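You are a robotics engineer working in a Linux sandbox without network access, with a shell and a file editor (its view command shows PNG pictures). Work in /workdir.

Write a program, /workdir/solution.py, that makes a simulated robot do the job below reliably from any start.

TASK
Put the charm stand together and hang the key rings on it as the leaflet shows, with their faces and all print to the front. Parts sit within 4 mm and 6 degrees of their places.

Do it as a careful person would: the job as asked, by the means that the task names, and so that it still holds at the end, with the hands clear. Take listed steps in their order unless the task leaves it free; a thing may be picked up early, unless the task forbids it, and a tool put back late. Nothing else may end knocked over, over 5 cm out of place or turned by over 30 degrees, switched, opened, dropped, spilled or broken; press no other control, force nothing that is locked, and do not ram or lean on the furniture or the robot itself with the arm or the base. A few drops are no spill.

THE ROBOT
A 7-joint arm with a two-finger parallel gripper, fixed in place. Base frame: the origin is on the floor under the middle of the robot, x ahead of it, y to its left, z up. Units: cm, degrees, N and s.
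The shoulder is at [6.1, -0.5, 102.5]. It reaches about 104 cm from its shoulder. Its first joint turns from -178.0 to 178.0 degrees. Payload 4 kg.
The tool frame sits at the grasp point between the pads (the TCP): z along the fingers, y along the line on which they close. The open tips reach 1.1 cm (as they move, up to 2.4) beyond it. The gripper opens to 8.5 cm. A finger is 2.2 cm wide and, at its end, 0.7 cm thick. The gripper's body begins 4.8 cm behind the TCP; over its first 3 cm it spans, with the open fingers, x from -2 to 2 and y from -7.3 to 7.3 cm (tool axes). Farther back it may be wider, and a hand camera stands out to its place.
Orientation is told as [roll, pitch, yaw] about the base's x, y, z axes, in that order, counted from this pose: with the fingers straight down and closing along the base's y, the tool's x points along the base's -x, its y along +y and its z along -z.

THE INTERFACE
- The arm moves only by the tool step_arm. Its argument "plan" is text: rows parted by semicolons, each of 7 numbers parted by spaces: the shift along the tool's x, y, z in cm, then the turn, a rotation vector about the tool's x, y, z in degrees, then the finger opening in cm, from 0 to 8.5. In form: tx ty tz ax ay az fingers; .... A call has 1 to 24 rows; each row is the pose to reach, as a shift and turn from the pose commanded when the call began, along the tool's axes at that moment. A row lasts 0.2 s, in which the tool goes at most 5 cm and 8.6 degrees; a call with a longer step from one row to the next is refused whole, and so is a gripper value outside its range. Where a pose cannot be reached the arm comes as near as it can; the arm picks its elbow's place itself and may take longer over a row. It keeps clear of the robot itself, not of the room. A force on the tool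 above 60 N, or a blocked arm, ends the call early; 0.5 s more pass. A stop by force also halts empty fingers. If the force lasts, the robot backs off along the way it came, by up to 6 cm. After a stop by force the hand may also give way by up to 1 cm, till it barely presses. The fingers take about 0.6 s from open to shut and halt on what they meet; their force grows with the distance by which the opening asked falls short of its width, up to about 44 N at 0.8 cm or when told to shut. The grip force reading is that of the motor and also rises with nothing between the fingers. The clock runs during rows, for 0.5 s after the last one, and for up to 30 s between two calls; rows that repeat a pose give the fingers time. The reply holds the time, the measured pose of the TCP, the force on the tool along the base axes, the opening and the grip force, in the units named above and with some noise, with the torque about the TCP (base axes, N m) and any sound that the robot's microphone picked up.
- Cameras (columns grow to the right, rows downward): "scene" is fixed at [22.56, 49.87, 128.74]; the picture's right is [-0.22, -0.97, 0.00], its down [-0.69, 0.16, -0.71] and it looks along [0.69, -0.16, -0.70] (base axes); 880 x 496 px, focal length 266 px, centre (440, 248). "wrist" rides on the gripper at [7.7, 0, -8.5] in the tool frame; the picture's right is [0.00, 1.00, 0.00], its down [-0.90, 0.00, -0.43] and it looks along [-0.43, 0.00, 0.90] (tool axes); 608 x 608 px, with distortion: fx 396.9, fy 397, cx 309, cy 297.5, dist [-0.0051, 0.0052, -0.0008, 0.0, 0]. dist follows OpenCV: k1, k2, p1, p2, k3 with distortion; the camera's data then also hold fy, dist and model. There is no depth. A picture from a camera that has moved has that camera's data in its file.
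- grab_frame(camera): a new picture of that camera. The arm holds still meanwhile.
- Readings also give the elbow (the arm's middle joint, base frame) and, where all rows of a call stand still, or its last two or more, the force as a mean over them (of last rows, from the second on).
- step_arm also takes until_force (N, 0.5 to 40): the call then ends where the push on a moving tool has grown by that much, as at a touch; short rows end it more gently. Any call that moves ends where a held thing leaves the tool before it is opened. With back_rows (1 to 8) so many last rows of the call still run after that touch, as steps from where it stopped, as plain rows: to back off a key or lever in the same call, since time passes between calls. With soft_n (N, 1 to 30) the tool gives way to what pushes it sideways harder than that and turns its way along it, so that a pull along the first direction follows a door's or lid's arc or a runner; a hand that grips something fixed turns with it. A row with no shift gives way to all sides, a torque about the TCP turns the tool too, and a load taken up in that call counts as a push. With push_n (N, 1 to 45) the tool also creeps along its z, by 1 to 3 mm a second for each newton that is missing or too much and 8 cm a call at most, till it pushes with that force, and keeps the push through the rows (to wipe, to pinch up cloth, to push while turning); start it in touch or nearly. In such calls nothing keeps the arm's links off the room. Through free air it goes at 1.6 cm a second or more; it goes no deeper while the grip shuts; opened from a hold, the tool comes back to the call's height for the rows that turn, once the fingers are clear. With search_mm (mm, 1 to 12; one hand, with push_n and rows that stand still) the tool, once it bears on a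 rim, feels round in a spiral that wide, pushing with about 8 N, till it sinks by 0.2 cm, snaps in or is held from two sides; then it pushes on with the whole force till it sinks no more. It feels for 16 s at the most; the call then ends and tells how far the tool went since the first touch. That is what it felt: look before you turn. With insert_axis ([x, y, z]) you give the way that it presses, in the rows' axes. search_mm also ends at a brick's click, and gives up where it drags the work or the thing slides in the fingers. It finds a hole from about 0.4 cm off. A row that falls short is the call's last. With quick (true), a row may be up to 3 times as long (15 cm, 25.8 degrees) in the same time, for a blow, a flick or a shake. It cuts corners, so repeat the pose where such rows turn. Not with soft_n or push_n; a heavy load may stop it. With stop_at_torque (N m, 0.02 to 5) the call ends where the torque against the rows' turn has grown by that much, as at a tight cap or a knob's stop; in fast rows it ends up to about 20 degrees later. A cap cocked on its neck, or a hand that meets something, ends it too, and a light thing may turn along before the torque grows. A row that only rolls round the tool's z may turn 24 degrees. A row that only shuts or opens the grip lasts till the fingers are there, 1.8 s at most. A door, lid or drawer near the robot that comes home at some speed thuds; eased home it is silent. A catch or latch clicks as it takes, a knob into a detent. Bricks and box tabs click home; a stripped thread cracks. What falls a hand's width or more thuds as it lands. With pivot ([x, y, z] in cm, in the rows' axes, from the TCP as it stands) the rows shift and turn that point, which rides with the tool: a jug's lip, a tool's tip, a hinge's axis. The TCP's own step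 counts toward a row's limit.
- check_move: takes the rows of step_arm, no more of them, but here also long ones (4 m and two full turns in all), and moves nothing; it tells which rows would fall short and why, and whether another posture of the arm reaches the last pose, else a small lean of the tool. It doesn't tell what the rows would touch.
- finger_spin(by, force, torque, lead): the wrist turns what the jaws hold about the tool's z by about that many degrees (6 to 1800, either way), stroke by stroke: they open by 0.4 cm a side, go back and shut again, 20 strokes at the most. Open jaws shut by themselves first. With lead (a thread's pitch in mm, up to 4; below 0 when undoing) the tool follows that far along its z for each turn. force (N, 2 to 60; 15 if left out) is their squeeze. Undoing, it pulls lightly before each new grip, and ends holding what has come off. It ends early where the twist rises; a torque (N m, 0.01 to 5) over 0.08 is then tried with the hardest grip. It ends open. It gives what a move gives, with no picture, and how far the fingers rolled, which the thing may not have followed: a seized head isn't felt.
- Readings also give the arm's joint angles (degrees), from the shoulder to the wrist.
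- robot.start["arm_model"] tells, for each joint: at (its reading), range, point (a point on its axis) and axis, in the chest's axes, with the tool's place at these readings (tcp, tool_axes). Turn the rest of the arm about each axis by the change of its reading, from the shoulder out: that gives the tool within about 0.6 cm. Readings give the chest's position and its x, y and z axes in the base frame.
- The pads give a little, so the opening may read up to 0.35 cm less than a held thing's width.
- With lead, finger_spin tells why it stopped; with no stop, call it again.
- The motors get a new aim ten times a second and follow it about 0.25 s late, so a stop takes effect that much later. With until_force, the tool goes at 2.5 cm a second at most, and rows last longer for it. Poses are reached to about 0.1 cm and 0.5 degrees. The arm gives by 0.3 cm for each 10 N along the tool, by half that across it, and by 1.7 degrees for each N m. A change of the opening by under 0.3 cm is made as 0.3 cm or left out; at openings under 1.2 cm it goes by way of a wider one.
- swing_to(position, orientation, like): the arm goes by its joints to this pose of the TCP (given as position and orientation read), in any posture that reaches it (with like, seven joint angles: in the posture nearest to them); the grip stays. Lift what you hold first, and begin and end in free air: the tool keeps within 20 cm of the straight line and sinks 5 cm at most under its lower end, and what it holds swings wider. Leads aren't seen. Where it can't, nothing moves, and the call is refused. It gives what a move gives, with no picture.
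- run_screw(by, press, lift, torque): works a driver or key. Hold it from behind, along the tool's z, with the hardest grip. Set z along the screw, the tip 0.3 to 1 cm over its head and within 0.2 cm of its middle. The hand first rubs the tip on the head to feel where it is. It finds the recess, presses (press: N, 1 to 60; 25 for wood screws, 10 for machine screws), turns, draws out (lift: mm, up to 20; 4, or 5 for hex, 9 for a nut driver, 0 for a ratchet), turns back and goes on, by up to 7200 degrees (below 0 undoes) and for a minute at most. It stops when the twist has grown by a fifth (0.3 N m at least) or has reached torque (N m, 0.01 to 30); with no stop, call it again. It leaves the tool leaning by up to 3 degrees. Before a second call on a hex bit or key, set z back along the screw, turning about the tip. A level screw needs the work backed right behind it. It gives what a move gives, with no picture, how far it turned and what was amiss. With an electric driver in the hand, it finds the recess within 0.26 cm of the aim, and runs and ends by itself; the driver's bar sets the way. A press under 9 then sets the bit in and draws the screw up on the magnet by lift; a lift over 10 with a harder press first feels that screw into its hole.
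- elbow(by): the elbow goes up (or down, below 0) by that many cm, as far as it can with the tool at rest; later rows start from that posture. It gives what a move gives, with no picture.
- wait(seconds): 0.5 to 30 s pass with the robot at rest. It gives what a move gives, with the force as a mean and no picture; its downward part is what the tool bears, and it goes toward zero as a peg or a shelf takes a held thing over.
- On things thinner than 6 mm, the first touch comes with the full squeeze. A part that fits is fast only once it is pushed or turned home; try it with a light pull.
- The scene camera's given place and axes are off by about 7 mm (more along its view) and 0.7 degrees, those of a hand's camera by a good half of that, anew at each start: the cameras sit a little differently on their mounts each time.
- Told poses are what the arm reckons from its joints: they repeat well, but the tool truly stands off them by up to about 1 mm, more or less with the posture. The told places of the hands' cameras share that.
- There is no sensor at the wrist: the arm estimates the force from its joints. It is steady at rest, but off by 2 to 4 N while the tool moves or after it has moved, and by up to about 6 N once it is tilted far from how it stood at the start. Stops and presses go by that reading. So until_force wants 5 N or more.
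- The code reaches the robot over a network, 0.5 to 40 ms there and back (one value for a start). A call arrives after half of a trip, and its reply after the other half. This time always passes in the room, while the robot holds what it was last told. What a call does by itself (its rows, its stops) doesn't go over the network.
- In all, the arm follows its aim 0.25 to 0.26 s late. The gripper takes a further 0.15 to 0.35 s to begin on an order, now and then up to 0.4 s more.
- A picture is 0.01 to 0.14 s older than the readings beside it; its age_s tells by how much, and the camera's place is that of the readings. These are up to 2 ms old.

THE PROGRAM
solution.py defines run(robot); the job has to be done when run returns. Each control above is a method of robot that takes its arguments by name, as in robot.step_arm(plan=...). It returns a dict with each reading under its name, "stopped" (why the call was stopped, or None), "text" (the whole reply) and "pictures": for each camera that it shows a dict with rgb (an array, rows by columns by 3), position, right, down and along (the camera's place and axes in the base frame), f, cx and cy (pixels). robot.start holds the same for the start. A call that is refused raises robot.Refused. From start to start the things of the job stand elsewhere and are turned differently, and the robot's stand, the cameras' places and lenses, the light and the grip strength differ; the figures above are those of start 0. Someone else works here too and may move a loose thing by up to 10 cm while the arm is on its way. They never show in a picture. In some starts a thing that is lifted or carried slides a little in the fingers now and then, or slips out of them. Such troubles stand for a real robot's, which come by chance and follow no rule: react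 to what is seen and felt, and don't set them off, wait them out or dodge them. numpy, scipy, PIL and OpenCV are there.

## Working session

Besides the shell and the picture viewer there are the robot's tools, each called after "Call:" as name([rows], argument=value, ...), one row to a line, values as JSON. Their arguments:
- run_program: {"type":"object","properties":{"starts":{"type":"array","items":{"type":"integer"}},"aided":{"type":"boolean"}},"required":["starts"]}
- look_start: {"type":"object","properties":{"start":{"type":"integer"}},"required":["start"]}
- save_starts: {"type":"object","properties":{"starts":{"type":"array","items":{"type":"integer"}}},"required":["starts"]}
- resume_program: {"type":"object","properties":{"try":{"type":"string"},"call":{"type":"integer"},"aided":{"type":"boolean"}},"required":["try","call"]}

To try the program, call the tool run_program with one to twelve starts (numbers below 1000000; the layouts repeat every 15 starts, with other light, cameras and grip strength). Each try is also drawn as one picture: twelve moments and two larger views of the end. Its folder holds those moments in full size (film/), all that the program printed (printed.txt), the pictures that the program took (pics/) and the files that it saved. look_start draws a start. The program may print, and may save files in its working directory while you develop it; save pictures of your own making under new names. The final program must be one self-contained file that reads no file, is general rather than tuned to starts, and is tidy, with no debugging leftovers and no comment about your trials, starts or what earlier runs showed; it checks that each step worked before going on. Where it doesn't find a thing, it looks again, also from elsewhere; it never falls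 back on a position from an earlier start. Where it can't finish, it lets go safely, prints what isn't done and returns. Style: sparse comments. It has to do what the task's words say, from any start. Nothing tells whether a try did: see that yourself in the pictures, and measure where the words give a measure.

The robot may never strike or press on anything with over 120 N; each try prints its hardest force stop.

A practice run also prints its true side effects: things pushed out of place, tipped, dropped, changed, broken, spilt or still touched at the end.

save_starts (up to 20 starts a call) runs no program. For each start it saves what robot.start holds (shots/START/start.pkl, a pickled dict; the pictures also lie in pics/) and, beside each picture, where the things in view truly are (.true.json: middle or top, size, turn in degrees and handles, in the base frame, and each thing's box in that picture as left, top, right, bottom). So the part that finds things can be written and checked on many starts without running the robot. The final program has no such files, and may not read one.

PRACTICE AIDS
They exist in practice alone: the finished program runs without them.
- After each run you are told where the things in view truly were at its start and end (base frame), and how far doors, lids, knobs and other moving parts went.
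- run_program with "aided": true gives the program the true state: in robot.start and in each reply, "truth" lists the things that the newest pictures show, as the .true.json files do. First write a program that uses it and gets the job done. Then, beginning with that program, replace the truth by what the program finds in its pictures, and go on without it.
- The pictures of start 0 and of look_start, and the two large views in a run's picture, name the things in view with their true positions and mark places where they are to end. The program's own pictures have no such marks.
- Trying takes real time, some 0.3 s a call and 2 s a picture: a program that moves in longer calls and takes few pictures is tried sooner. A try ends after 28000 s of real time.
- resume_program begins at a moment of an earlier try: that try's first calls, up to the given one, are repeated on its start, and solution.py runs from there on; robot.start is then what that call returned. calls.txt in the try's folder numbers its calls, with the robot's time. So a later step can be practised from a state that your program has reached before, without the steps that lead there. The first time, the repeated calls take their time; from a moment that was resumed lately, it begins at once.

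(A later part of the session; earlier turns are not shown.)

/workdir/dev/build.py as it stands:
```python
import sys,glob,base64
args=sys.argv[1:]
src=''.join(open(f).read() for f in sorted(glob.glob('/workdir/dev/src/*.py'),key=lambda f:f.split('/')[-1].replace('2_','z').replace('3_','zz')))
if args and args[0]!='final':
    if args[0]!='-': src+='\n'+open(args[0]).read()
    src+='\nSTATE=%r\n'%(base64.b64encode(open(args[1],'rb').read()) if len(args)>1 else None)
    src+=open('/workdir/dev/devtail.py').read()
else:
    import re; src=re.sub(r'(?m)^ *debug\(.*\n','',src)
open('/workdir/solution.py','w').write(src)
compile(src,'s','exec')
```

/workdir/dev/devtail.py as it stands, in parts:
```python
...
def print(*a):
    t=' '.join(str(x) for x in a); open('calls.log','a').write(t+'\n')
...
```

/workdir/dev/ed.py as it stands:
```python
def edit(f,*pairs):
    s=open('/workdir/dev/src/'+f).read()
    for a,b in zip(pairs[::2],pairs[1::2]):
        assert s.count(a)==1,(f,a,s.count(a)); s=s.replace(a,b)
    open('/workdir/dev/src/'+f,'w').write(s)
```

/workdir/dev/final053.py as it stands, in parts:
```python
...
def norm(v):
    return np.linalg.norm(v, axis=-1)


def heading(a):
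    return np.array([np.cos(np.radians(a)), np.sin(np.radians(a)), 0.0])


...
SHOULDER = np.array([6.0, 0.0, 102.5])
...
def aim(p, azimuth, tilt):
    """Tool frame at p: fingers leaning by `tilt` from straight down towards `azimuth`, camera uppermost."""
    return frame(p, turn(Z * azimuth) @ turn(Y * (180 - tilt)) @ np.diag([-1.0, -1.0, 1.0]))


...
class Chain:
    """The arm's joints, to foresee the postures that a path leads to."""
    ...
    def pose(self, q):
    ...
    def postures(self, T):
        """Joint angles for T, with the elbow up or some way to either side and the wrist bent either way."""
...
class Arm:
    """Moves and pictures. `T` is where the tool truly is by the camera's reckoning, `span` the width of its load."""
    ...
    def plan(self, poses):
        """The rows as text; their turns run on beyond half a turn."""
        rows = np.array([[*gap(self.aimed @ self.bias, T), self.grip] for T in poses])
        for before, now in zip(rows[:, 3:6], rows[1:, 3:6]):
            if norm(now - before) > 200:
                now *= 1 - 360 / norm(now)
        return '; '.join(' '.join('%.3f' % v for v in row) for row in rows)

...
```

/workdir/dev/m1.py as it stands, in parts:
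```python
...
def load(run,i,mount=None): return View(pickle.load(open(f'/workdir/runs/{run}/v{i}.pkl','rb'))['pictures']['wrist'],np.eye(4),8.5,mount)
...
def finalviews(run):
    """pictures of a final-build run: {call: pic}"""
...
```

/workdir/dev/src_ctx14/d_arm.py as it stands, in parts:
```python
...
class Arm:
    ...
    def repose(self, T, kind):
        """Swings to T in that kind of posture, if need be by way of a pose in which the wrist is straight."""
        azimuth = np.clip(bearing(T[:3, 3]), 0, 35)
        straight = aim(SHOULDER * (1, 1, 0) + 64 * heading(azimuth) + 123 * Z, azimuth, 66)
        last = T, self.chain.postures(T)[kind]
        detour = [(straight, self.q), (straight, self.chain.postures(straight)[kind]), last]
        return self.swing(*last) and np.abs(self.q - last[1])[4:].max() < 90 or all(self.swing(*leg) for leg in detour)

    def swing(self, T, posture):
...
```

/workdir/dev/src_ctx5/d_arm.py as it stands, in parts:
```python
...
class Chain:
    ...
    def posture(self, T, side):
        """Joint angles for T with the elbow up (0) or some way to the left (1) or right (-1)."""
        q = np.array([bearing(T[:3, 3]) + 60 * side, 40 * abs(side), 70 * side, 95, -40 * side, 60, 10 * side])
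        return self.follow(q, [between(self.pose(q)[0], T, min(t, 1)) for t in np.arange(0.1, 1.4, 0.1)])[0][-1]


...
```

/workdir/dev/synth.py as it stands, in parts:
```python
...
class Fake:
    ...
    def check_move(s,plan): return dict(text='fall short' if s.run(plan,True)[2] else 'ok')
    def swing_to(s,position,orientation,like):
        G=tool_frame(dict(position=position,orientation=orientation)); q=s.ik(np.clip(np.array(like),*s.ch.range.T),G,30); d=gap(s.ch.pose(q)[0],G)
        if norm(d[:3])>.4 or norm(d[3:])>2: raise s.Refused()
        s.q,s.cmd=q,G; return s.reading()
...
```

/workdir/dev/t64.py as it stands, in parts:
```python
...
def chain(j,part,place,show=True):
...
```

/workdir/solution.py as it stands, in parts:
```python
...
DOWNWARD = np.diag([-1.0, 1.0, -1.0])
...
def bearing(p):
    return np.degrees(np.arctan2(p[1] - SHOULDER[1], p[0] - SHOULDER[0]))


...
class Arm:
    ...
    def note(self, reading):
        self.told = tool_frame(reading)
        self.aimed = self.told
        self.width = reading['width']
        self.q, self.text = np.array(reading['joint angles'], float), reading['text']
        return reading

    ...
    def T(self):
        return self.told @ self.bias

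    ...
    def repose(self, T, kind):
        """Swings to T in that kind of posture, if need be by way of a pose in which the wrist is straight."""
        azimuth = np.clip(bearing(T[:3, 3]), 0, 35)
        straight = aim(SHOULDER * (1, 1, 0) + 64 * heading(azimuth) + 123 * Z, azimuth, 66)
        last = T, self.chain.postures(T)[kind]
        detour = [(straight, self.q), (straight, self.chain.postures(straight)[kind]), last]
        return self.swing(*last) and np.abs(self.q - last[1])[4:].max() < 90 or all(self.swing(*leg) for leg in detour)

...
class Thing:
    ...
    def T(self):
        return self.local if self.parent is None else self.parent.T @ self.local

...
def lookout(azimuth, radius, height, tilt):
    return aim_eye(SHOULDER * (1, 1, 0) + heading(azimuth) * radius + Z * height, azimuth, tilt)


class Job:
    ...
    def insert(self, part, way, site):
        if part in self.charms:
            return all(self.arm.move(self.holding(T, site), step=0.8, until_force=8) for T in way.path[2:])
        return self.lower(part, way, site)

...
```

```bash
cd /workdir/dev && cat > t134.py <<'E'
D={
260:"63.7 38.4 -14|75.3 38.6;53.6 44.1;64.4 41.0;63.4 37.2;65.3 44.8;62.1 32.0;56.4 34.6;68.4 31.5|56.0 38.6 -17;60.8 37.4 -17;65.6 36.1 -14;70.5 34.8 -13;66.7 40.0 -14;61.8 41.3 -16;56.9 42.4 -14",
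261:"69.5 33.7 -12|81.1 34.4;59.2 39.0;70.0 36.4;69.2 32.5;70.8 40.2;68.2 27.3;62.3 29.7;74.6 27.1|61.8 33.7 -11;66.6 32.5 -12;71.7 31.4 -10;76.6 30.4 -11;72.3 35.4 -12;77.2 34.4 -12;62.5 37.5 -13",
262:"66.7 36.0 -14|78.3 36.1;56.6 41.7;67.3 38.6;66.3 34.7;68.3 42.4;65.1 29.6;59.2 32.2;71.3 29.1|58.9 36.1 -16;63.8 34.9 -14;68.7 33.8 -14;73.6 32.4 -12;69.6 37.6 -14;64.8 38.9 -16;60.0 39.9 -17",
263:"61.6 31.9 -30|72.8 29.0;53.4 40.1;63.0 34.3;61.0 30.8;64.9 37.7;58.4 26.2;53.5 30.3;64.4 24.1|63.1 29.2 -29;67.2 26.6 -29;54.3 34.1 -29;58.5 31.7 -31;56.2 37.6 -31;60.5 35.2 -28;65.0 32.6 -29",
264:"56.2 39.0 -3|67.5 41.5;45.2 42.6;56.3 41.7;56.1 37.7;56.5 45.6;55.8 32.4;49.7 33.9;62.1 33.3|48.6 37.7 -1;53.5 37.5 -2;58.6 37.3 -2;63.5 36.9 -1;58.8 41.2 -3;63.9 41.0 -2;48.7 41.6 -5",
265:"64.5 40.5 -7|76.0 42.1;53.7 44.8;64.8 43.2;64.3 39.2;65.3 47.1;63.7 33.9;57.6 35.8;70.0 34.3|66.7 38.5 -7;71.7 37.9 -7;56.8 39.7 -8;61.8 39.2 -8;57.4 43.6 -10;62.2 43.2 -7;67.2 42.4 -7",
266:"66.3 38.0 -10|77.9 38.9;55.9 43.0;66.8 40.7;66.1 36.7;67.5 44.5;65.2 31.5;59.1 33.9;71.6 31.6|58.6 37.7 -10;63.6 36.7 -12;68.5 35.7 -14;73.3 35.0 -10;59.3 41.7 -12;64.2 40.7 -13;69.1 39.9 -10",
267:"61.6 41.1 -13|73.2 41.4;51.4 46.6;62.2 43.7;61.3 39.8;63.1 47.5;60.1 34.6;54.3 37.2;66.4 34.3|63.7 38.9 -13;58.8 39.9 -13;53.8 41.1 -14;68.5 37.6 -17;64.5 42.8 -14;59.6 43.9 -16;54.8 45.2 -14",
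268:"65.8 26.4 -32|76.9 23.0;57.9 34.8;67.2 28.7;65.1 25.3;69.3 32.0;62.4 20.8;57.6 25.0;68.3 18.4|67.1 23.6 -32;71.3 20.9 -32;58.5 28.8 -33;62.8 26.2 -32;69.1 26.9 -31;64.7 29.5 -35;60.6 32.1 -35",
269:"62.5 38.2 -13|74.1 38.6;52.3 43.7;63.1 40.9;62.2 37.0;64.0 44.7;60.9 31.8;55.1 34.4;67.3 31.5|54.8 38.3 -13;59.6 37.1 -13;64.4 35.9 -14;69.4 34.7 -14;65.3 39.8 -14;60.6 41.0 -16;55.6 42.1 -16",
270:"64.3 31.9 -32|75.4 28.6;56.4 40.4;65.8 34.2;63.6 30.8;67.8 37.5;60.9 26.3;56.2 30.5;66.7 24.0|65.5 29.2 -32;69.8 26.5 -32;57.0 34.5 -32;61.2 31.8 -33;59.1 37.8 -35;63.4 35.3 -32;67.6 32.6 -32",
271:"61.4 39.7 -13|73.0 40.2;51.1 45.1;62.0 42.3;61.1 38.4;62.8 46.1;59.9 33.2;54.1 35.8;66.4 33.0|63.5 37.4 -12;58.6 38.5 -13;53.6 39.7 -15;68.2 36.2 -11;64.4 41.3 -10;59.3 42.4 -17;54.5 43.5 -13",
}
if __name__=='__main__':
    import t123,t124
    t123.go(D); t124.go('055',D)
E
python3 t134.py
python3 - <<'E'
from m1 import *
run='055_start261'; P=finalviews(run)
L=[l.split() for l in open('/workdir/runs/'+run+'/calls.txt')]
out=''
for l in L[:330]:
    k=int(l[0]); 
    out+= (f" [{k} {float(l[1]):.0f}s ({P[k]['position'][0]:.0f},{P[k]['position'][1]:.0f},{P[k]['position'][2]:.0f})] " if k in P else {'step_arm':'s','check_move':'c','swing_to':'W'}.get(l[3],'?'))
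print(out)
E
```

```text
260 parts 0.11 rings [0.03 0.07 0.13 0.15 0.04 0.06 0.14] yaw 2.8
261 parts 0.17 rings [0.09 0.14 0.18 0.16 0.14 0.12 0.14] yaw 1.9
262 parts 0.12 rings [0.2  0.12 0.04 0.12 0.11 0.06 0.23] yaw 2.5
263 parts 0.16 rings [0.16 0.15 0.08 0.1  0.07 0.09 0.11] yaw 1.8
264 parts 0.1 rings [0.03 0.13 0.09 0.13 0.01 0.1  0.16] yaw 2.2
265 parts 0.09 rings [0.09 0.06 0.07 0.06 0.13 0.13 0.13] yaw 3.1
266 parts 0.26 rings [0.04 0.13 0.21 0.07 0.06 0.08 0.11] yaw 3.4
267 parts 0.13 rings [0.06 0.16 0.16 0.14 0.07 0.12 0.1 ] yaw 3.6
268 parts 0.15 rings [0.08 0.12 0.15 0.1  0.17 0.29 0.24] yaw 3.2
269 parts 0.18 rings [0.02 0.1  0.19 0.17 0.19 0.04 0.15] yaw 2.8
270 parts 0.11 rings [0.06 0.03 0.08 0.1  0.07 0.1  0.07] yaw 3.2
271 parts 0.15 rings [0.13 0.12 0.12 0.28 0.14 0.21 0.14] yaw 4.4
260 ['0.13cm 3.2deg fit 0.87', '0.14cm 2.8deg fit 0.85']
261 ['0.17cm 2.4deg fit 0.85', '0.11cm 2.1deg fit 0.89']
262 ['0.13cm 2.2deg fit 0.89', '0.13cm 2.4deg fit 0.89']
263 ['0.08cm 2.2deg fit 0.83', '0.11cm 3.4deg fit 0.87']
264 ['0.07cm 0.9deg fit 0.85', '0.09cm 2.1deg fit 0.87']
265 ['0.16cm 2.2deg fit 0.85', '0.11cm 2.7deg fit 0.89']
266 ['0.14cm 3.4deg fit 0.90', '0.09cm 1.7deg fit 0.88']
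267 ['0.15cm 3.3deg fit 0.86', '0.09cm 1.6deg fit 0.85']
268 ['0.21cm 3.7deg fit 0.88', '0.10cm 3.4deg fit 0.89']
269 ['0.08cm 2.7deg fit 0.84', '0.11cm 2.8deg fit 0.86']
270 ['0.14cm 2.3deg fit 0.86', '0.08cm 1.6deg fit 0.88']
271 ['0.18cm 3.9deg fit 0.82', '0.05cm 1.2deg fit 0.91']
sWcs [5 12s (30,34,124)] cs [8 15s (37,18,122)] cs [11 18s (58,30,126)] cs [14 20s (67,9,126)] cs [17 23s (51,-0,122)]  [18 39s (51,-0,122)] ccss [23 61s (56,28,93)] s [25 62s (56,28,89)] sss [29 67s (56,28,88)] ssss [34 77s (59,44,93)] ccs [38 96s (74,9,98)] sss [42 104s (79,12,97)] cs [45 108s (79,26,100)] s [47 111s (80,29,97)] sssss [53 121s (80,29,94)] ss [56 125s (79,24,99)] ccs [60 129s (78,3,99)] sss [64 137s (83,6,98)] cs [67 142s (57,30,100)] s [69 145s (58,34,97)] sssssss [77 158s (57,28,99)] ccs [81 163s (42,45,95)] sss [85 171s (43,46,92)] cs [88 177s (74,33,107)] s [90 179s (75,33,103)] ss [93 184s (75,32,98)] ss [96 189s (74,33,105)] cs [99 194s (65,12,103)] ccs [103 200s (38,36,95)] sss [107 208s (41,38,93)] cs [110 214s (69,38,117)] s [112 216s (71,37,113)] ss [115 221s (71,37,109)] ss [118 225s (67,38,115)] ccccccsWcs [129 241s (65,12,109)] ccs [133 248s (32,46,99)] sss [137 256s (35,48,96)] cs [140 261s (69,41,120)] s [142 263s (72,40,116)] ss [145 268s (72,40,112)] ss [148 272s (68,41,118)] ccccccsWcs [159 292s (65,12,110)] ccs [163 296s (74,-13,94)] sss [167 304s (78,-12,92)] cs [170 309s (62,28,96)] s [172 311s (63,30,92)] ss [175 315s (63,30,90)] ss [178 319s (61,27,96)] ccs [182 323s (66,-5,94)] sss [186 331s (70,-4,92)] cs [189 334s (74,26,96)] s [191 336s (75,28,92)] ssss [196 344s (73,24,96)] ccs [200 347s (69,0,93)] sss [204 355s (71,6,93)] cs [207 358s (67,20,95)] s [209 360s (67,24,93)] ss [212 365s (68,24,90)] ss [215 368s (66,18,94)] ccs [219 373s (46,26,95)]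 sss [223 381s (46,26,93)] ccccccsWWWWWsccccccsWWWWWsccccccsWWWWWsccccccsWWWWWsccccccsWWWWWsssscs [294 462s (41,10,97)] cs [297 467s (42,24,102)] cs [300 473s (29,28,97)] ccccccsWccs [312 504s (46,26,95)] sss [316 512s (46,26,93)] cs [319 516s (61,30,98)] s [321 518s (62,32,97)] ssss [326 526s (61,31,102)] ccs [330 530s (52,8,95)] 
```

View /workdir/runs/055_start261/film.png

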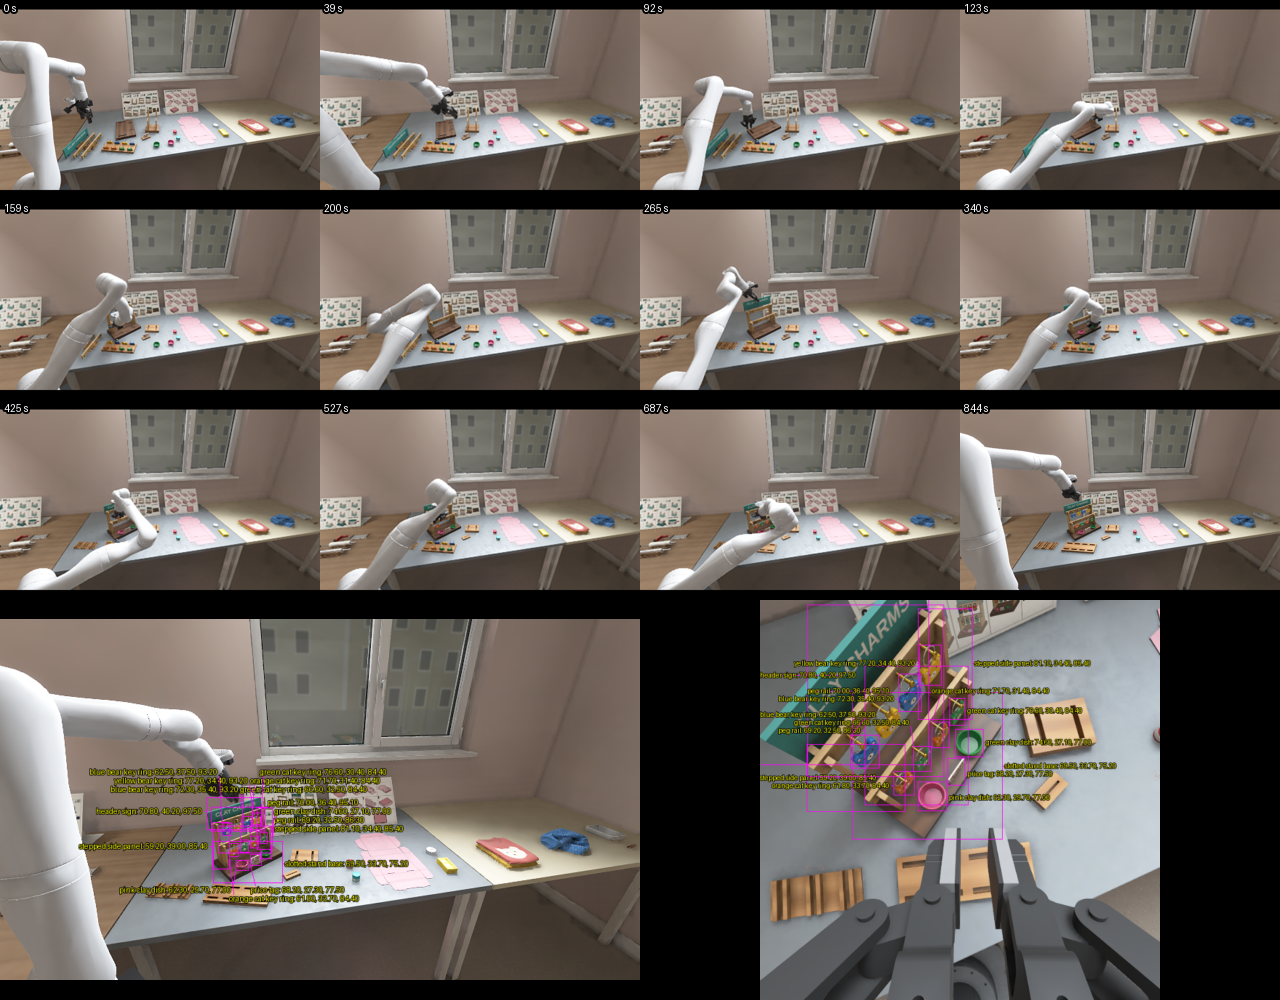

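```bash
cd /workdir && sed -n 217,312p runs/055_start261/calls.txt | awk '{printf "%s:%s:%s ", $1,$2,substr($4,1,2)}'; echo; cat dev/devtail.py; cat dev/x11.py
```

```text
217:369.4:ch 218:373.2:st 219:373.2:gr 220:376.7:st 221:378.6:st 222:381.1:st 223:381.2:gr 224:381.6:ch 225:382.3:ch 226:382.4:ch 227:382.4:ch 228:382.4:ch 229:382.4:ch 230:386.5:st 231:389.9:sw 232:390.8:sw 233:391.8:sw 234:392.6:sw 235:393.5:sw 236:397.3:st 237:397.4:ch 238:397.9:ch 239:397.9:ch 240:397.9:ch 241:397.9:ch 242:398.0:ch 243:400.9:st 244:403.3:sw 245:404.3:sw 246:405.4:sw 247:406.4:sw 248:407.4:sw 249:410.8:st 250:410.9:ch 251:411.4:ch 252:411.4:ch 253:411.4:ch 254:411.5:ch 255:411.5:ch 256:414.4:st 257:416.8:sw 258:417.9:sw 259:418.9:sw 260:419.9:sw 261:420.9:sw 262:424.6:st 263:424.7:ch 264:425.2:ch 265:425.2:ch 266:425.2:ch 267:425.3:ch 268:425.3:ch 269:428.2:st 270:430.5:sw 271:431.6:sw 272:432.7:sw 273:433.7:sw 274:434.7:sw 275:438.2:st 276:438.3:ch 277:438.8:ch 278:438.8:ch 279:438.8:ch 280:438.9:ch 281:438.9:ch 282:441.8:st 283:444.1:sw 284:445.2:sw 285:446.3:sw 286:447.3:sw 287:448.3:sw 288:452.3:st 289:454.9:st 290:456.4:st 291:458.7:st 292:458.9:ch 293:462.4:st 294:462.5:gr 295:462.6:ch 296:466.8:st 297:466.8:gr 298:466.9:ch 299:473.4:st 300:473.4:gr 301:492.6:ch 302:493.3:ch 303:493.3:ch 304:493.3:ch 305:493.4:ch 306:493.4:ch 307:497.7:st 308:500.7:sw 309:500.8:ch 310:500.9:ch 311:504.2:st 312:504.3:gr 

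# DEV ONLY
import pickle as _pk, time as _tm
class _Log:
    def __init__(s, r):
        if 'arm_model' not in r.start: r.start.update(_pk.loads(_b64.b64decode(STATE))['start'])
        s._r=r; s.start=r.start; s.Refused=r.Refused; s.log=[('start',{},r.start)]
    def __getattr__(s, n):
        f=getattr(s._r,n)
        def g(**k):
            r=f(**k); s.log.append((n,k,r))
            if n!='grab_frame' and n!='check_move':
                ex=[l for l in r['text'].split('\n') if not l.startswith(('mean f','joints allow','time','position','orientation','ft_','width','grasp_f','joint','elbow','chest'))]
                open('calls.log','a').write('  #%d %s%s t=%.0f p=%s w=%.2f F=%s q=%s %s'%(len(s.log)-1,n[:5],''.join(' %s=%s'%(a,b) for a,b in k.items() if a not in('plan','insert_axis','position','orientation','like','pivot')),r['time'],r['position'],r['width'],[round(x) for x in r['ft_force']],[int(a) for a in r['joint angles']] if n=='swing_to' or k.get('plan','').count(';')>9 else '',' | '.join(ex))+'\n')
            return r
        return g
_run=run
def run(robot):
    global LOG
    LOG=_Log(robot)
    try: _run(LOG)
    finally: _pk.dump(LOG.log,open('log.pkl','wb'))
def print(*a):
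    t=' '.join(str(x) for x in a); open('calls.log','a').write(t+'\n')
def debug(*a): print(*a)
np.set_printoptions(suppress=True,linewidth=200,legacy='1.25')
import base64 as _b64
def save(job,name):
    th=job.world.things; ix=lambda t: None if t is None else (th.index(t) if t in th else 'arm')
    a=job.arm
    st=dict(things=[(t.name,t.local,ix(t.parent),t.colour) for t in th],places=[t.place for t in th],arm=(a.mount,a.lens,a.bias,a.grip),load=ix(job.load),extra=getattr(job,'extra',None),start={k:v for k,v in LOG.start.items() if k in('arm_model',)})
    _pk.dump(st,open(name+'.pkl','wb')); print('SAVED',name,'at call',len(LOG.log)-1)
def restore(job,st=None):
    st=st or _pk.loads(_b64.b64decode(STATE)); th=job.world.things; a=job.arm
    while len(th)<len(st['things']): job.world.add('pot',POT)
    ob=lambda i: None if i is None else (a if i=='arm' else th[i])
    for t,(n,l,p,c) in zip(th,st['things']): t.name,t.local,t.parent,t.colour=n,l,ob(p),c
    PL=[p for _,p in CHARM_PLACES]+PANEL_PLACES+BOARD_PLACES+list(DISH_PLACES.values())+[TAG_PLACE]
    for t,p in zip(th,st.get('places',[t.local if t.parent is job.base else None for t in th])): t.place=None if p is None else min(PL,key=lambda q:np.abs(q-p).sum())
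    for c in job.charms: c.shape=BEAR if c.colour in('yellow','blue') else CAT
    a.mount,a.lens,a.bias,a.grip=st['arm']; job.load=ob(st['load']); job.extra=st['extra']
# DEV: whole job with injected drops. DROPS(n) -> steps to drop at, LAST = last step
def inject(j,which,rows):
    rng=np.random.default_rng(int(abs(LOG.start['pictures']['scene']['position'][0]*1000))); st=dict(load=None,left=None,done=set()); which=which(rng)
    class R:
        def __getattr__(s,n): return getattr(LOG,n)
        def step_arm(s,plan,**o):
            if j.load is not st['load']:
                st['load']=j.load; st['left']=None
                if j.load is not None and j.k not in st['done'] and j.k in which: st['done'].add(j.k); st['left']=int(rng.integers(*rows))
            R_=plan.split('; ')
            if st['left'] is not None:
                if st['left']<len(R_):
                    k=min(st['left'],19); st['left']=None; w='%.2f'%min(8.5,j.arm.span+1.0)
                    R_=R_[:k]+[' '.join(r.split()[:6]+[w]) for r in (R_[k:]+R_[-1:]*4)[:4]]
                    LOG.step_arm(plan='; '.join(R_)); print('! INJECT',j.load.name)
                    return LOG.step_arm(plan='0 0 0 0 0 0 0')
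                st['left']-=len(R_)
            return LOG.step_arm(plan=plan,**o)
    j.arm.robot=R()
class End(BaseException): pass
_init,_persist,_locate=Job.__init__,Job.persist,Job.locate
def init(j,robot):
    global J; _init(j,robot); J=j; j.k=-1; j.n=0; inject(j,DROPS,ROWS)
def persist(j,step,*args):
    if step.__name__=='assemble':
        j.k+=1
        if j.k>LAST: raise End()
    return _persist(j,step,*args)
def locate(j,part):
    _locate(j,part); j.extra=(j.world.things.index(part),part.T[:3,3]); save(j,'L%d'%j.n); j.n+=1
Job.__init__,Job.persist,Job.locate=init,persist,locate
_job=run
def run(robot):
    import traceback
    try: _job(robot); print('DONE')
    except End: J.rise(); print('DONE')
    except Exception: print('! CRASH',traceback.format_exc()[-900:])
    finally: save(J,'end'); robot.grab_frame(camera='scene')
```

```bash
cd /workdir && (cat dev/x11.py; echo "DROPS=lambda rng: ()"; echo "LAST=8"; echo "ROWS=(5,17)"; cat <<'E'
_reaches=Arm.reaches
def reaches(a,poses):
    picks = np.unique(np.linspace(0, len(poses) - 1, 24).round().astype(int))
    try:
        t=a.robot.check_move(plan=a.plan([poses[i] for i in picks]))['text']
        if 'fall short' in t: print('   CHECK',t[:330].replace('\n',' | '))
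        return 'fall short' not in t
    except a.robot.Refused as e:
        print('   CHECK REFUSED',str(e)[:200]); return False
Arm.reaches=reaches
_swing=Arm.swing
def swing(a,T,posture):
    ok=_swing(a,T,posture); print('   SWING',ok,'like',posture.round().tolist()); return ok
Arm.swing=swing
E
) > /tmp/x.py; python3 dev/build.py /tmp/x.py; cd /tmp && python3 -c "import runpy; runpy.run_path('/workdir/solution.py'); print('loads')"
```

```text
loads
```

Call:
run_program(starts=[261], aided=true)

```text
start 261: the program ran to its end; ended at 471 s after 289 calls; force stops 0; side effects: none; picture: runs/056_start261/film.png
truly, at the start (base frame, cm): slotted stand base middle [70.3, 33.5, 75.2], turned 53.0 degrees; stepped side panel middle [83.2, 15.2, 85.4], turned -57.0 degrees; stepped side panel middle [87.4, 8.8, 85.4], turned -57.0 degrees; peg rail middle [41.4, 36.5, 76.1], turned 31.0 degrees; peg rail middle [38.3, 41.7, 76.1], turned 31.0 degrees; header sign middle [34.6, 48.0, 78.4], turned 31.0 degrees; price tag middle [72.2, 9.2, 76.5], turned -22.0 degrees; pink clay dish middle [78.0, -12.5, 75.1], turned -81.0 degrees; green clay dish middle [69.6, -4.1, 75.1], turned 39.0 degrees; orange cat key ring middle [44.2, 25.3, 77.3], turned -61.0 degrees; green cat key ring middle [53.2, 9.0, 77.3], turned -61.0 degrees; orange cat key ring middle [47.2, 19.8, 77.3], turned -61.0 degrees; green cat key ring middle [50.2, 14.4, 77.3], turned -61.0 degrees; blue bear key ring middle [52.5, 22.7, 77.3], turned -61.0 degrees; yellow bear key ring middle [55.4, 17.3, 77.3], turned -61.0 degrees; blue bear key ring middle [58.4, 11.9, 77.3], turned -61.0 degrees
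truly, at the end (base frame, cm): slotted stand base middle [69.7, 33.3, 75.2], turned -16.0 degrees; stepped side panel middle [81.3, 33.2, 85.4], turned -16.0 degrees; stepped side panel middle [59.7, 39.3, 85.4], turned -16.0 degrees; peg rail middle [70.4, 36.0, 95.2], turned -16.0 degrees; peg rail middle [69.3, 32.1, 86.4], turned -16.0 degrees; header sign middle [71.5, 39.7, 97.5], turned -16.0 degrees; price tag middle [67.9, 27.0, 77.5], turned -16.0 degrees; pink clay dish middle [62.2, 29.8, 77.0], turned -40.0 degrees; green clay dish middle [74.3, 26.4, 77.0], turned 88.0 degrees; orange cat key ring middle [61.9, 33.3, 84.5], turned -14.0 degrees; green cat key ring middle [53.2, 9.0, 77.3], turned -61.0 degrees; orange cat key ring middle [47.2, 19.8, 77.3], turned -61.0 degrees; green cat key ring middle [50.2, 14.4, 77.3], turned -61.0 degrees; blue bear key ring middle [52.5, 22.7, 77.3], turned -61.0 degrees; yellow bear key ring middle [55.4, 17.3, 77.3], turned -61.0 degrees; blue bear key ring middle [58.4, 11.9, 77.3], turned -61.0 degrees
```

```bash
cd /workdir && cp dev/final053.py solution.py; grep -n "STEP price" runs/056_start261/calls.log; awk '/STEP price/{p=1} p' runs/056_start261/calls.log | cut -c1-330 | head -90
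```

```text
236:STEP price tag 1.5 tilt 56 5.0 0
STEP price tag 1.5 tilt 56 5.0 0
  #238 step_ t=407 p=[69.68, 2.98, 82.3] w=6.39 F=[0, 2, -1] q= 
look tag holder [ 0.    0.01  0.07 -0.03 -0.01  0.22] 0.95 0.93 163
  #240 step_ until_force=12 t=411 p=[71.96, 8.39, 78.36] w=6.39 F=[1, 1, 0] q= 
  #241 step_ t=413 p=[71.95, 8.38, 78.35] w=4.99 F=[1, 1, 1] q= 
held [ 0.03 -0.02 -0.05 -0.11  0.12 -0.01] 4.99
  #242 step_ until_force=25 t=415 p=[71.94, 8.36, 81.91] w=4.99 F=[2, 3, -1] q= 
load [-0.03  0.01 -0.05 -0.01  0.05 -0.16] 0.98 123 4.99
  #245 step_ t=418 p=[66.83, 22.95, 84.31] w=4.99 F=[1, 2, 0] q= 
look base [ 0.02 -0.03 -0.01 -0.1  -0.02 -0.11] 0.81 0.76 916
load [-0.03  0.01 -0.05 -0.02 -0.1  -0.13] 1.0 123 4.99
  #247 step_ t=420 p=[67.67, 26.15, 82.0] w=4.99 F=[0, 1, 1] q= 
look base [-0.01  0.    0.03 -0.06  0.02  0.04] 0.79 0.69 633
load [-0.03  0.01 -0.06 -0.01 -0.22 -0.12] 1.0 123 4.99
  #249 step_ until_force=8 t=422 p=[67.72, 26.17, 80.82] w=4.99 F=[0, 1, 0] q= 
  #250 step_ until_force=7 t=424 p=[67.74, 26.18, 80.32] w=4.99 F=[2, 2, 0] q= stopped in row 5: the force on the tool changed by as much as was asked; the commanded pose now lies on the row's line, as far along as the tool got
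off [-0.03  0.03  0.79  0.04  0.05  0.05]
  #251 step_ t=429 p=[67.73, 26.08, 80.17] w=4.99 F=[0, 3, 1] q=[-20, 69, -42, 82, -36, 28, 112] 
  #252 step_ until_force=7 t=431 p=[67.75, 26.07, 79.35] w=4.99 F=[1, 2, 3] q= 
off free [ 0.01 -0.06 -0.18  0.14  0.05  0.15]
look base [-0.   -0.04  0.07 -0.19  0.07  0.14] 0.78 0.64 506
  #254 step_ t=432 p=[67.67, 26.06, 79.17] w=5.89 F=[-1, 1, 0] q= 
  #255 step_ t=435 p=[66.11, 20.44, 83.13] w=5.89 F=[1, 2, -2] q= 
look base [-0.04 -0.02  0.01 -0.05 -0.02 -0.06] 0.66 0.62 943
seen price tag [ 0.03 -0.02 -0.1   1.47 -0.28 -0.29] 1.0 88
STEP orange key ring 0.23 tilt 28 3.77 0.6
ease -1.7 [1. 1. 1. 1. 1.]
  #263 step_ t=440 p=[56.02, 16.88, 114.66] w=5.89 F=[2, 0, 0] q=[35, 4, 19, 94, -3, 45, 3] 
  #264 swing t=442 p=[55.97, 16.96, 114.63] w=5.89 F=[1, 0, 1] q=[19, 4, 1, 94, 0, 45, 1] 
   SWING True like [19.0, 5.0, 0.0, 94.0, -0.0, 45.0, 0.0]
  #267 step_ t=446 p=[43.22, 24.62, 84.12] w=4.76 F=[1, 0, 2] q=[42, 25, 8, 131, 10, -4, -17] 
look key ring holder [ 0.    0.05 -0.03  0.05 -0.05  0.02] 0.85 0.74 1372
  #269 step_ until_force=12 t=449 p=[43.19, 24.7, 78.11] w=4.76 F=[0, 1, 1] q= 
  #270 step_ t=451 p=[43.18, 24.72, 78.1] w=3.75 F=[1, 2, 1] q= 
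held [ 0.09  0.05  0.09 -0.09  0.32 -0.08] 3.75
  #271 step_ until_force=25 t=453 p=[43.16, 24.73, 81.63] w=3.75 F=[-1, -1, 0] q= 
load [-0.06  0.03  0.15  0.01 -0.1  -0.01] 0.91 253 3.75
  #274 step_ t=457 p=[60.37, 27.38, 87.26] w=3.75 F=[0, 0, 0] q=[-14, 53, -54, 86, 27, 38, 36] 
look base [ 0.03  0.02 -0.12  0.34 -0.1  -0.23] 0.83 0.8 756
load [-0.06  0.03  0.15 -0.   -0.26 -0.03] 0.94 254 3.75
  #276 step_ t=459 p=[61.23, 30.27, 86.01] w=3.75 F=[1, 1, 2] q= 
look base [-0.02  0.03 -0.05  0.01 -0.04 -0.01] 0.87 0.83 650
load [-0.08  0.01  0.3  -0.02 -0.63  0.01] 0.93 253 3.75
SLID
  #278 step_ until_force=8 t=462 p=[61.73, 32.19, 85.8] w=3.75 F=[1, 1, 1] q= 
  #279 step_ until_force=8 t=463 p=[61.7, 32.19, 85.16] w=3.75 F=[-1, 0, 2] q= 
  #280 step_ t=464 p=[61.7, 32.2, 85.05] w=4.12 F=[1, 0, 0] q= 
  #281 step_ t=467 p=[60.81, 28.83, 91.08] w=4.12 F=[0, 0, -1] q= 
look base [ 0.   -0.02  0.02 -0.03 -0.03 -0.04] 0.79 0.73 967
seen orange key ring [ 0.05 -0.51  0.    0.21  1.31  1.75] 0.92 271
  #288 step_ t=471 p=[52.78, 24.58, 114.71] w=4.12 F=[1, 0, 1] q=[-13, 8, -47, 92, 11, 46, -8] 
DONE
SAVED end at call 288
```

```bash
cd /workdir && cat runs/055_start261/pics/000_wrist.json | head -c 600; echo; cat > /tmp/x.py <<'E'
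def run(robot):
    if 'arm_model' not in robot.start: pass
    arm=Arm(robot)
    print('q',arm.q.round().tolist(),'p',arm.T[:3,3].round(1),'z',arm.T[:3,2].round(2),'w',arm.width)
    def sw(T,posture):
        o = Rotation.from_matrix(T[:3, :3] @ DOWNWARD).as_euler('xyz', degrees=True).tolist()
        try:
            arm.note(robot.swing_to(position=T[:3, 3].tolist(), orientation=o, like=posture.tolist())); print('  ok like',posture.round().tolist(),'->',arm.q.round().tolist()); return True
        except robot.Refused as e:
            print('  REFUSED like',posture.round().tolist(),str(e)[:260]); return False
    perch=lookout(bearing(arm.T[:3, 3]), 54, 134, 36)
    arm.swing=sw
    print(arm.repose(perch,0))
E
python3 dev/build.py /tmp/x.py runs/056_start261/end.pkl; cd /tmp && python3 -c "import runpy; runpy.run_path('/workdir/solution.py'); print('loads')"
```

```text
{"position": [28.95, 27.62, 112.71], "right": [0.0008, 1.0, 0.001], "down": [0.9028, -0.0012, 0.43], "along": [0.43, 0.0005, -0.9028], "f": 396.9, "cx": 309.0, "cy": 297.5, "fy": 397.0, "dist": [-0.0051, 0.0052, -0.0008, 0.0, 0], "model": "radial", "age_s": 0.015}
loads
```

Call:
resume_program(try="055_start261", call=230)

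```text
start 261: the program ran to its end; ended at 390 s after 3 calls; force stops 0; side effects: stand cat0 is still touched; picture: runs/057_start261/film.png
truly, at the start (base frame, cm): slotted stand base middle [70.3, 33.5, 75.2], turned 53.0 degrees; stepped side panel middle [83.2, 15.2, 85.4], turned -57.0 degrees; stepped side panel middle [87.4, 8.8, 85.4], turned -57.0 degrees; peg rail middle [41.4, 36.5, 76.1], turned 31.0 degrees; peg rail middle [38.3, 41.7, 76.1], turned 31.0 degrees; header sign middle [34.6, 48.0, 78.4], turned 31.0 degrees; price tag middle [72.2, 9.2, 76.5], turned -22.0 degrees; pink clay dish middle [78.0, -12.5, 75.1], turned -81.0 degrees; green clay dish middle [69.6, -4.1, 75.1], turned 39.0 degrees; orange cat key ring middle [44.2, 25.3, 77.3], turned -61.0 degrees; green cat key ring middle [53.2, 9.0, 77.3], turned -61.0 degrees; orange cat key ring middle [47.2, 19.8, 77.3], turned -61.0 degrees; green cat key ring middle [50.2, 14.4, 77.3], turned -61.0 degrees; blue bear key ring middle [52.5, 22.7, 77.3], turned -61.0 degrees; yellow bear key ring middle [55.4, 17.3, 77.3], turned -61.0 degrees; blue bear key ring middle [58.4, 11.9, 77.3], turned -61.0 degrees
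truly, at the end (base frame, cm): slotted stand base middle [69.5, 33.7, 75.2], turned -12.0 degrees; stepped side panel middle [81.1, 34.4, 85.4], turned -12.0 degrees; stepped side panel middle [59.1, 39.0, 85.4], turned -12.0 degrees; peg rail middle [70.1, 36.4, 95.2], turned -12.0 degrees; peg rail middle [69.2, 32.5, 86.4], turned -12.0 degrees; header sign middle [70.9, 40.2, 97.5], turned -12.0 degrees; price tag middle [68.2, 27.3, 77.5], turned -12.0 degrees; pink clay dish middle [62.3, 29.7, 77.0], turned -36.0 degrees; green clay dish middle [74.6, 27.1, 77.0], turned 93.0 degrees; orange cat key ring middle [60.3, 36.1, 123.0], turned -56.0 degrees; green cat key ring middle [53.2, 9.0, 77.3], turned -61.0 degrees; orange cat key ring middle [47.2, 19.8, 77.3], turned -61.0 degrees; green cat key ring middle [50.2, 14.4, 77.3], turned -61.0 degrees; blue bear key ring middle [52.5, 22.7, 77.3], turned -61.0 degrees; yellow bear key ring middle [55.4, 17.3, 77.3], turned -61.0 degrees; blue bear key ring middle [58.4, 11.9, 77.3], turned -61.0 degrees
```

```bash
cd /workdir && cp dev/final053.py solution.py; cut -c1-400 runs/057_start261/calls.log
```

```text
q [-24.0, 22.0, -88.0, 77.0, -142.0, -68.0, 154.0] p [ 50.   29.3 122.7] z [ 0.48  0.32 -0.81] w 3.8
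  REFUSED like [34.0, 4.0, 0.0, 80.0, -0.0, 60.0, 0.0] it found no way there; nothing moved
  #1 swing t=390 p=[59.26, 35.48, 123.01] w=3.80 F=[0, 1, 0] q=[-14, 15, -60, 97, -113, -16, 122] 
  ok like [-24.0, 22.0, -88.0, 77.0, -142.0, -68.0, 154.0] -> [-14.0, 15.0, -60.0, 97.0, -114.0, -17.0, 122.0]
  REFUSED like [33.0, 7.0, -0.0, 98.0, -1.0, 8.0, 1.0] it found no way there; nothing moved
False
```

```bash
cd /workdir/dev && cat > t135.py <<'E'
from m1 import *
st=pickle.load(open('/workdir/runs/056_start261/log.pkl','rb'))[0][2]
ch=Chain(st)
for az in (0,20,35):
    straight = aim(SHOULDER * (1, 1, 0) + 64 * heading(az) + 123 * Z, az, 66)
    P=ch.postures(straight)
    if az==20: print(np.round(P))
    for mode in (0,1):
        low=[];far=[];back=[]
        starts=P+[np.array([-14,15,-60,97,-113,-16,122.])+(az-35,0,0,0,0,0,0)]
        for a in starts:
            for b in P:
                qs=np.linspace(a,b,6)
                if mode: qs[1:-1,5]=0
                fine=np.concatenate([np.linspace(u,v,8) for u,v in zip(qs,qs[1:])])
                p=np.array([ch.pose(q)[0][:3,3] for q in fine])
                low.append(p[:,2].min()); far.append(norm(p-straight[:3,3]).max())
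        low=np.array(low).reshape(len(starts),-1); far=np.array(far).reshape(len(starts),-1)
        print(az,mode,'lowest',low.min().round(1),'to kind0',low[:,0].min().round(1),'far',far.max().round(1),far[:,0].max().round(1))
E
python3 t135.py
```

```text
0 0 lowest 103.4 to kind0 116.5 far 19.9 6.8
0 1 lowest 113.3 to kind0 122.9 far 13.3 10.8
[[  20.    7.   -0.   98.   -1.    8.    1.]
 [  47.    8.   32.   99.  -35.   10.   32.]
 [  -6.    9.  -30.   98.   34.   10.  -31.]
 [  68.   10.   57.  100.  -56.   14.   51.]
 [ -22.   13.  -52.   97.   58.   14.  -51.]
 [  82.   18.   82.  100.  -76.   25.   66.]
 [ -34.   20.  -73.   97.   77.   24.  -64.]
 [  20.    7.   -0.   98.  179.   -8. -179.]
 [  47.    8.   32.   99.  145.  -10. -148.]
 [  -6.    9.  -30.   98. -146.  -10.  149.]
 [  68.   10.   57.  100.  124.  -14. -129.]
 [ -22.   13.  -52.   97. -122.  -14.  129.]
 [  82.   18.   82.  100.  104.  -25. -114.]
 [ -34.   20.  -73.   97. -103.  -24.  116.]]
20 0 lowest 103.4 to kind0 116.5 far 19.9 6.8
20 1 lowest 113.3 to kind0 122.9 far 13.3 10.8
35 0 lowest 103.4 to kind0 116.5 far 19.9 6.8
35 1 lowest 113.3 to kind0 122.9 far 13.3 10.7
```

```bash
cd /workdir && cp -r dev/src dev/src_053 && python3 - <<'E'
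import sys; sys.path.insert(0,'dev')
from ed import edit
edit('d_arm.py','''        """Swings to T in that kind of posture, if need be by way of a pose in which the wrist is straight."""
        azimuth = np.clip(bearing(T[:3, 3]), 0, 35)
        straight = aim(SHOULDER * (1, 1, 0) + 64 * heading(azimuth) + 123 * Z, azimuth, 66)
        last = T, self.chain.postures(T)[kind]
        detour = [(straight, self.q), (straight, self.chain.postures(straight)[kind]), last]
        return self.swing(*last) and np.abs(self.q - last[1])[4:].max() < 90 or all(self.swing(*leg) for leg in detour)
''','''        """Swings to T in that kind of posture, if need be by short swings in which the wrist is straight."""
        posture, azimuth = self.chain.postures(T)[kind], np.clip(bearing(T[:3, 3]), 0, 35)
        if self.swing(T, posture) and np.abs(self.q - posture)[4:].max() < 90:
            return True
        straight = aim(SHOULDER * (1, 1, 0) + 64 * heading(azimuth) + 123 * Z, azimuth, 66)
        if not self.swing(straight, self.q):
            return False
        steps = np.linspace(self.q, self.chain.postures(straight)[kind], 6)[1:]
        steps[:-1, 5] = 0
        return all(self.swing(self.chain.pose(q)[0], q) for q in steps) and self.swing(T, posture)
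''')
E
cat > /tmp/x.py <<'E'
def run(robot):
    arm=Arm(robot)
    def sw(T,posture):
        o = Rotation.from_matrix(T[:3, :3] @ DOWNWARD).as_euler('xyz', degrees=True).tolist()
        try:
            arm.note(robot.swing_to(position=T[:3, 3].tolist(), orientation=o, like=posture.tolist())); print('@  ok',arm.q.round().astype(int).tolist(),'off',int(np.abs(arm.q-posture).max()),'z',int(arm.T[2,3])); return True
        except robot.Refused as e:
            print('@  REFUSED like',posture.round().tolist(),str(e)[:60]); return False
    arm.swing=sw
    for kind in (0,10,6,12,0,13,5,7,0):
        perch=lookout(bearing(arm.T[:3, 3]), 54, 134, 36)
        print('@',kind,arm.repose(perch,kind),arm.width)
E
python3 dev/build.py /tmp/x.py runs/056_start261/end.pkl; cd /tmp && python3 -c "import runpy; runpy.run_path('/workdir/solution.py'); print('loads')"
```

```text
loads
```

Call:
resume_program(try="055_start261", call=230)

```text
start 261: the program ran to its end; ended at 517 s after 47 calls; force stops 0; side effects: stand cat0 is still touched; picture: runs/058_start261/film.png
truly, at the start (base frame, cm): slotted stand base middle [70.3, 33.5, 75.2], turned 53.0 degrees; stepped side panel middle [83.2, 15.2, 85.4], turned -57.0 degrees; stepped side panel middle [87.4, 8.8, 85.4], turned -57.0 degrees; peg rail middle [41.4, 36.5, 76.1], turned 31.0 degrees; peg rail middle [38.3, 41.7, 76.1], turned 31.0 degrees; header sign middle [34.6, 48.0, 78.4], turned 31.0 degrees; price tag middle [72.2, 9.2, 76.5], turned -22.0 degrees; pink clay dish middle [78.0, -12.5, 75.1], turned -81.0 degrees; green clay dish middle [69.6, -4.1, 75.1], turned 39.0 degrees; orange cat key ring middle [44.2, 25.3, 77.3], turned -61.0 degrees; green cat key ring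 middle [53.2, 9.0, 77.3], turned -61.0 degrees; orange cat key ring middle [47.2, 19.8, 77.3], turned -61.0 degrees; green cat key ring middle [50.2, 14.4, 77.3], turned -61.0 degrees; blue bear key ring middle [52.5, 22.7, 77.3], turned -61.0 degrees; yellow bear key ring middle [55.4, 17.3, 77.3], turned -61.0 degrees; blue bear key ring middle [58.4, 11.9, 77.3], turned -61.0 degrees
truly, at the end (base frame, cm): slotted stand base middle [69.5, 33.7, 75.2], turned -12.0 degrees; stepped side panel middle [81.1, 34.4, 85.4], turned -12.0 degrees; stepped side panel middle [59.1, 39.0, 85.4], turned -12.0 degrees; peg rail middle [70.1, 36.4, 95.2], turned -12.0 degrees; peg rail middle [69.2, 32.5, 86.4], turned -12.0 degrees; header sign middle [70.9, 40.2, 97.5], turned -12.0 degrees; price tag middle [68.2, 27.3, 77.5], turned -12.0 degrees; pink clay dish middle [62.3, 29.7, 77.0], turned -36.0 degrees; green clay dish middle [74.6, 27.1, 77.0], turned 93.0 degrees; orange cat key ring middle [52.7, 26.9, 122.0], turned -60.0 degrees; green cat key ring middle [53.2, 9.0, 77.3], turned -61.0 degrees; orange cat key ring middle [47.2, 19.8, 77.3], turned -61.0 degrees; green cat key ring middle [50.2, 14.4, 77.3], turned -61.0 degrees; blue bear key ring middle [52.5, 22.7, 77.3], turned -61.0 degrees; yellow bear key ring middle [55.4, 17.3, 77.3], turned -61.0 degrees; blue bear key ring middle [58.4, 11.9, 77.3], turned -61.0 degrees
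```

```bash
cd /workdir && cp dev/final053.py solution.py; grep '^@' runs/058_start261/calls.log | cut -c1-120
```

```text
@  REFUSED like [34.0, 4.0, 0.0, 80.0, -0.0, 60.0, 0.0] it found no way there; nothing moved
@  ok [-14, 15, -60, 97, -114, -18, 123] off 51 z 123
@  ok [-2, 13, -44, 97, -98, 1, 104] off 6 z 126
@  ok [5, 12, -36, 97, -99, 0, 104] off 29 z 125
@  ok [12, 11, -27, 98, -98, -1, 102] off 52 z 125
@  ok [23, 9, -14, 98, -99, 0, 101] off 75 z 125
@  ok [32, 8, -2, 98, -1, 8, 1] off 1 z 122
@  ok [32, 5, -1, 79, 0, 60, 0] off 1 z 122
@ 0 True 3.8
@  REFUSED like [102.0, 13.0, 88.0, 81.0, 156.0, -64.0, -160.0] it found no way there; nothing moved
@  ok [5, 10, -33, 98, 37, 10, -33] off 50 z 122
@  ok [21, 10, -15, 98, 45, 0, -43] off 9 z 125
@  ok [37, 10, 4, 99, 44, -1, -43] off 28 z 124
@  ok [50, 10, 20, 99, 43, 0, -44] off 46 z 124
@  ok [66, 10, 38, 99, 42, 0, -46] off 63 z 125
@  REFUSED like [81.0, 10.0, 57.0, 100.0, 124.0, -14.0, -129.0] it found no way there; nothing moved
@ 10 False 3.75
@  ok [-29, 24, -91, 78, 41, 69, -29] off 3 z 122
@ 6 True 3.75
@  REFUSED like [97.0, 23.0, 102.0, 81.0, 139.0, -71.0, -149.0] it found no way there; nothing moved
@  ok [-17, 15, -59, 97, 65, 17, -56] off 52 z 123
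@  ok [6, 15, -30, 98, 71, 0, -67] off 1 z 121
@  ok [27, 16, -2, 98, 69, 0, -69] off 10 z 117
@  ok [49, 17, 25, 99, 68, 0, -71] off 20 z 117
@  ok [69, 17, 51, 99, 72, 1, -78] off 25 z 121
@  REFUSED like [93.0, 18.0, 82.0, 100.0, 104.0, -25.0, -114.0] it found no way there; nothing moved
@ 12 False 3.75
@  REFUSED like [23.0, 4.0, 0.0, 80.0, -0.0, 60.0, 0.0] it found no way there; nothing moved
@  ok [11, 8, -14, 98, 15, 9, -14] off 64 z 123
@  ok [13, 8, -11, 98, 16, 0, -15] off 3 z 127
@  ok [15, 8, -9, 98, 16, 0, -15] off 6 z 127
@  ok [18, 8, -5, 98, 15, 0, -15] off 10 z 127
@  ok [21, 8, -2, 98, 15, 0, -15] off 13 z 127
@  ok [20, 8, -3, 98, 0, 8, 0] off 2 z 123
@  ok [20, 5, -3, 80, 1, 60, -1] off 3 z 122
@ 0 True 3.75
@  REFUSED like [-36.0, 26.0, -94.0, 78.0, -136.0, -71.0, 149.0] it found no way there; nothing moved
@  ok [-12, 11, -41, 97, 47, 11, -42] off 49 z 122
@  ok [-16, 13, -47, 97, 25, 0, -19] off 8 z 126
@  ok [-20, 15, -53, 97, 26, 0, -18] off 39 z 126
@  ok [-24, 16, -60, 97, 27, 0, -17] off 69 z 127
@  ok [-27, 18, -66, 97, 27, 0, -16] off 100 z 127
@  REFUSED like [-32.0, 20.0, -73.0, 97.0, -103.0, -24.0, 116.0] it found no way there; nothing moved
@ 13 False 3.75
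@  ok [100, 21, 100, 81, -38, 70, 29] off 2 z 122
@ 5 True 3.75
@  REFUSED like [32.0, 4.0, 0.0, 80.0, 180.0, -60.0, -180.0] it found no way there; nothing moved
@  ok [85, 12, 65, 100, -64, 16, 58] off 53 z 122
@  ok [75, 11, 53, 100, -34, 0, 29] off 18 z 126
@  ok [64, 10, 40, 100, -33, 0, 29] off 66 z 125
@  ok [52, 9, 26, 99, -32, 0, 29] off 113 z 125
@  ok [44, 8, 15, 99, -31, 0, 30] off 161 z 125
@  REFUSED like [31.0, 7.0, -0.0, 98.0, 179.0, -8.0, -179.0] it found no way there; nothing moved
@ 7 False 3.75
@  ok [32, 4, 2, 80, 0, 60, 1] off 1 z 122
@ 0 True 3.75
```

```bash
cd /workdir && python3 - <<'E'
import sys; sys.path.insert(0,'dev')
from ed import edit
edit('d_arm.py','''        steps[:-1, 5] = 0
''','''        steps[:-1, 5] = np.copysign(9, steps[:-1, 5])
''','short swings in which the wrist is straight.','short swings with the wrist nearly straight.')
E
python3 dev/build.py /tmp/x.py runs/056_start261/end.pkl; cd /tmp && python3 -c "import runpy; runpy.run_path('/workdir/solution.py'); print('loads')"
```

```text
loads
```

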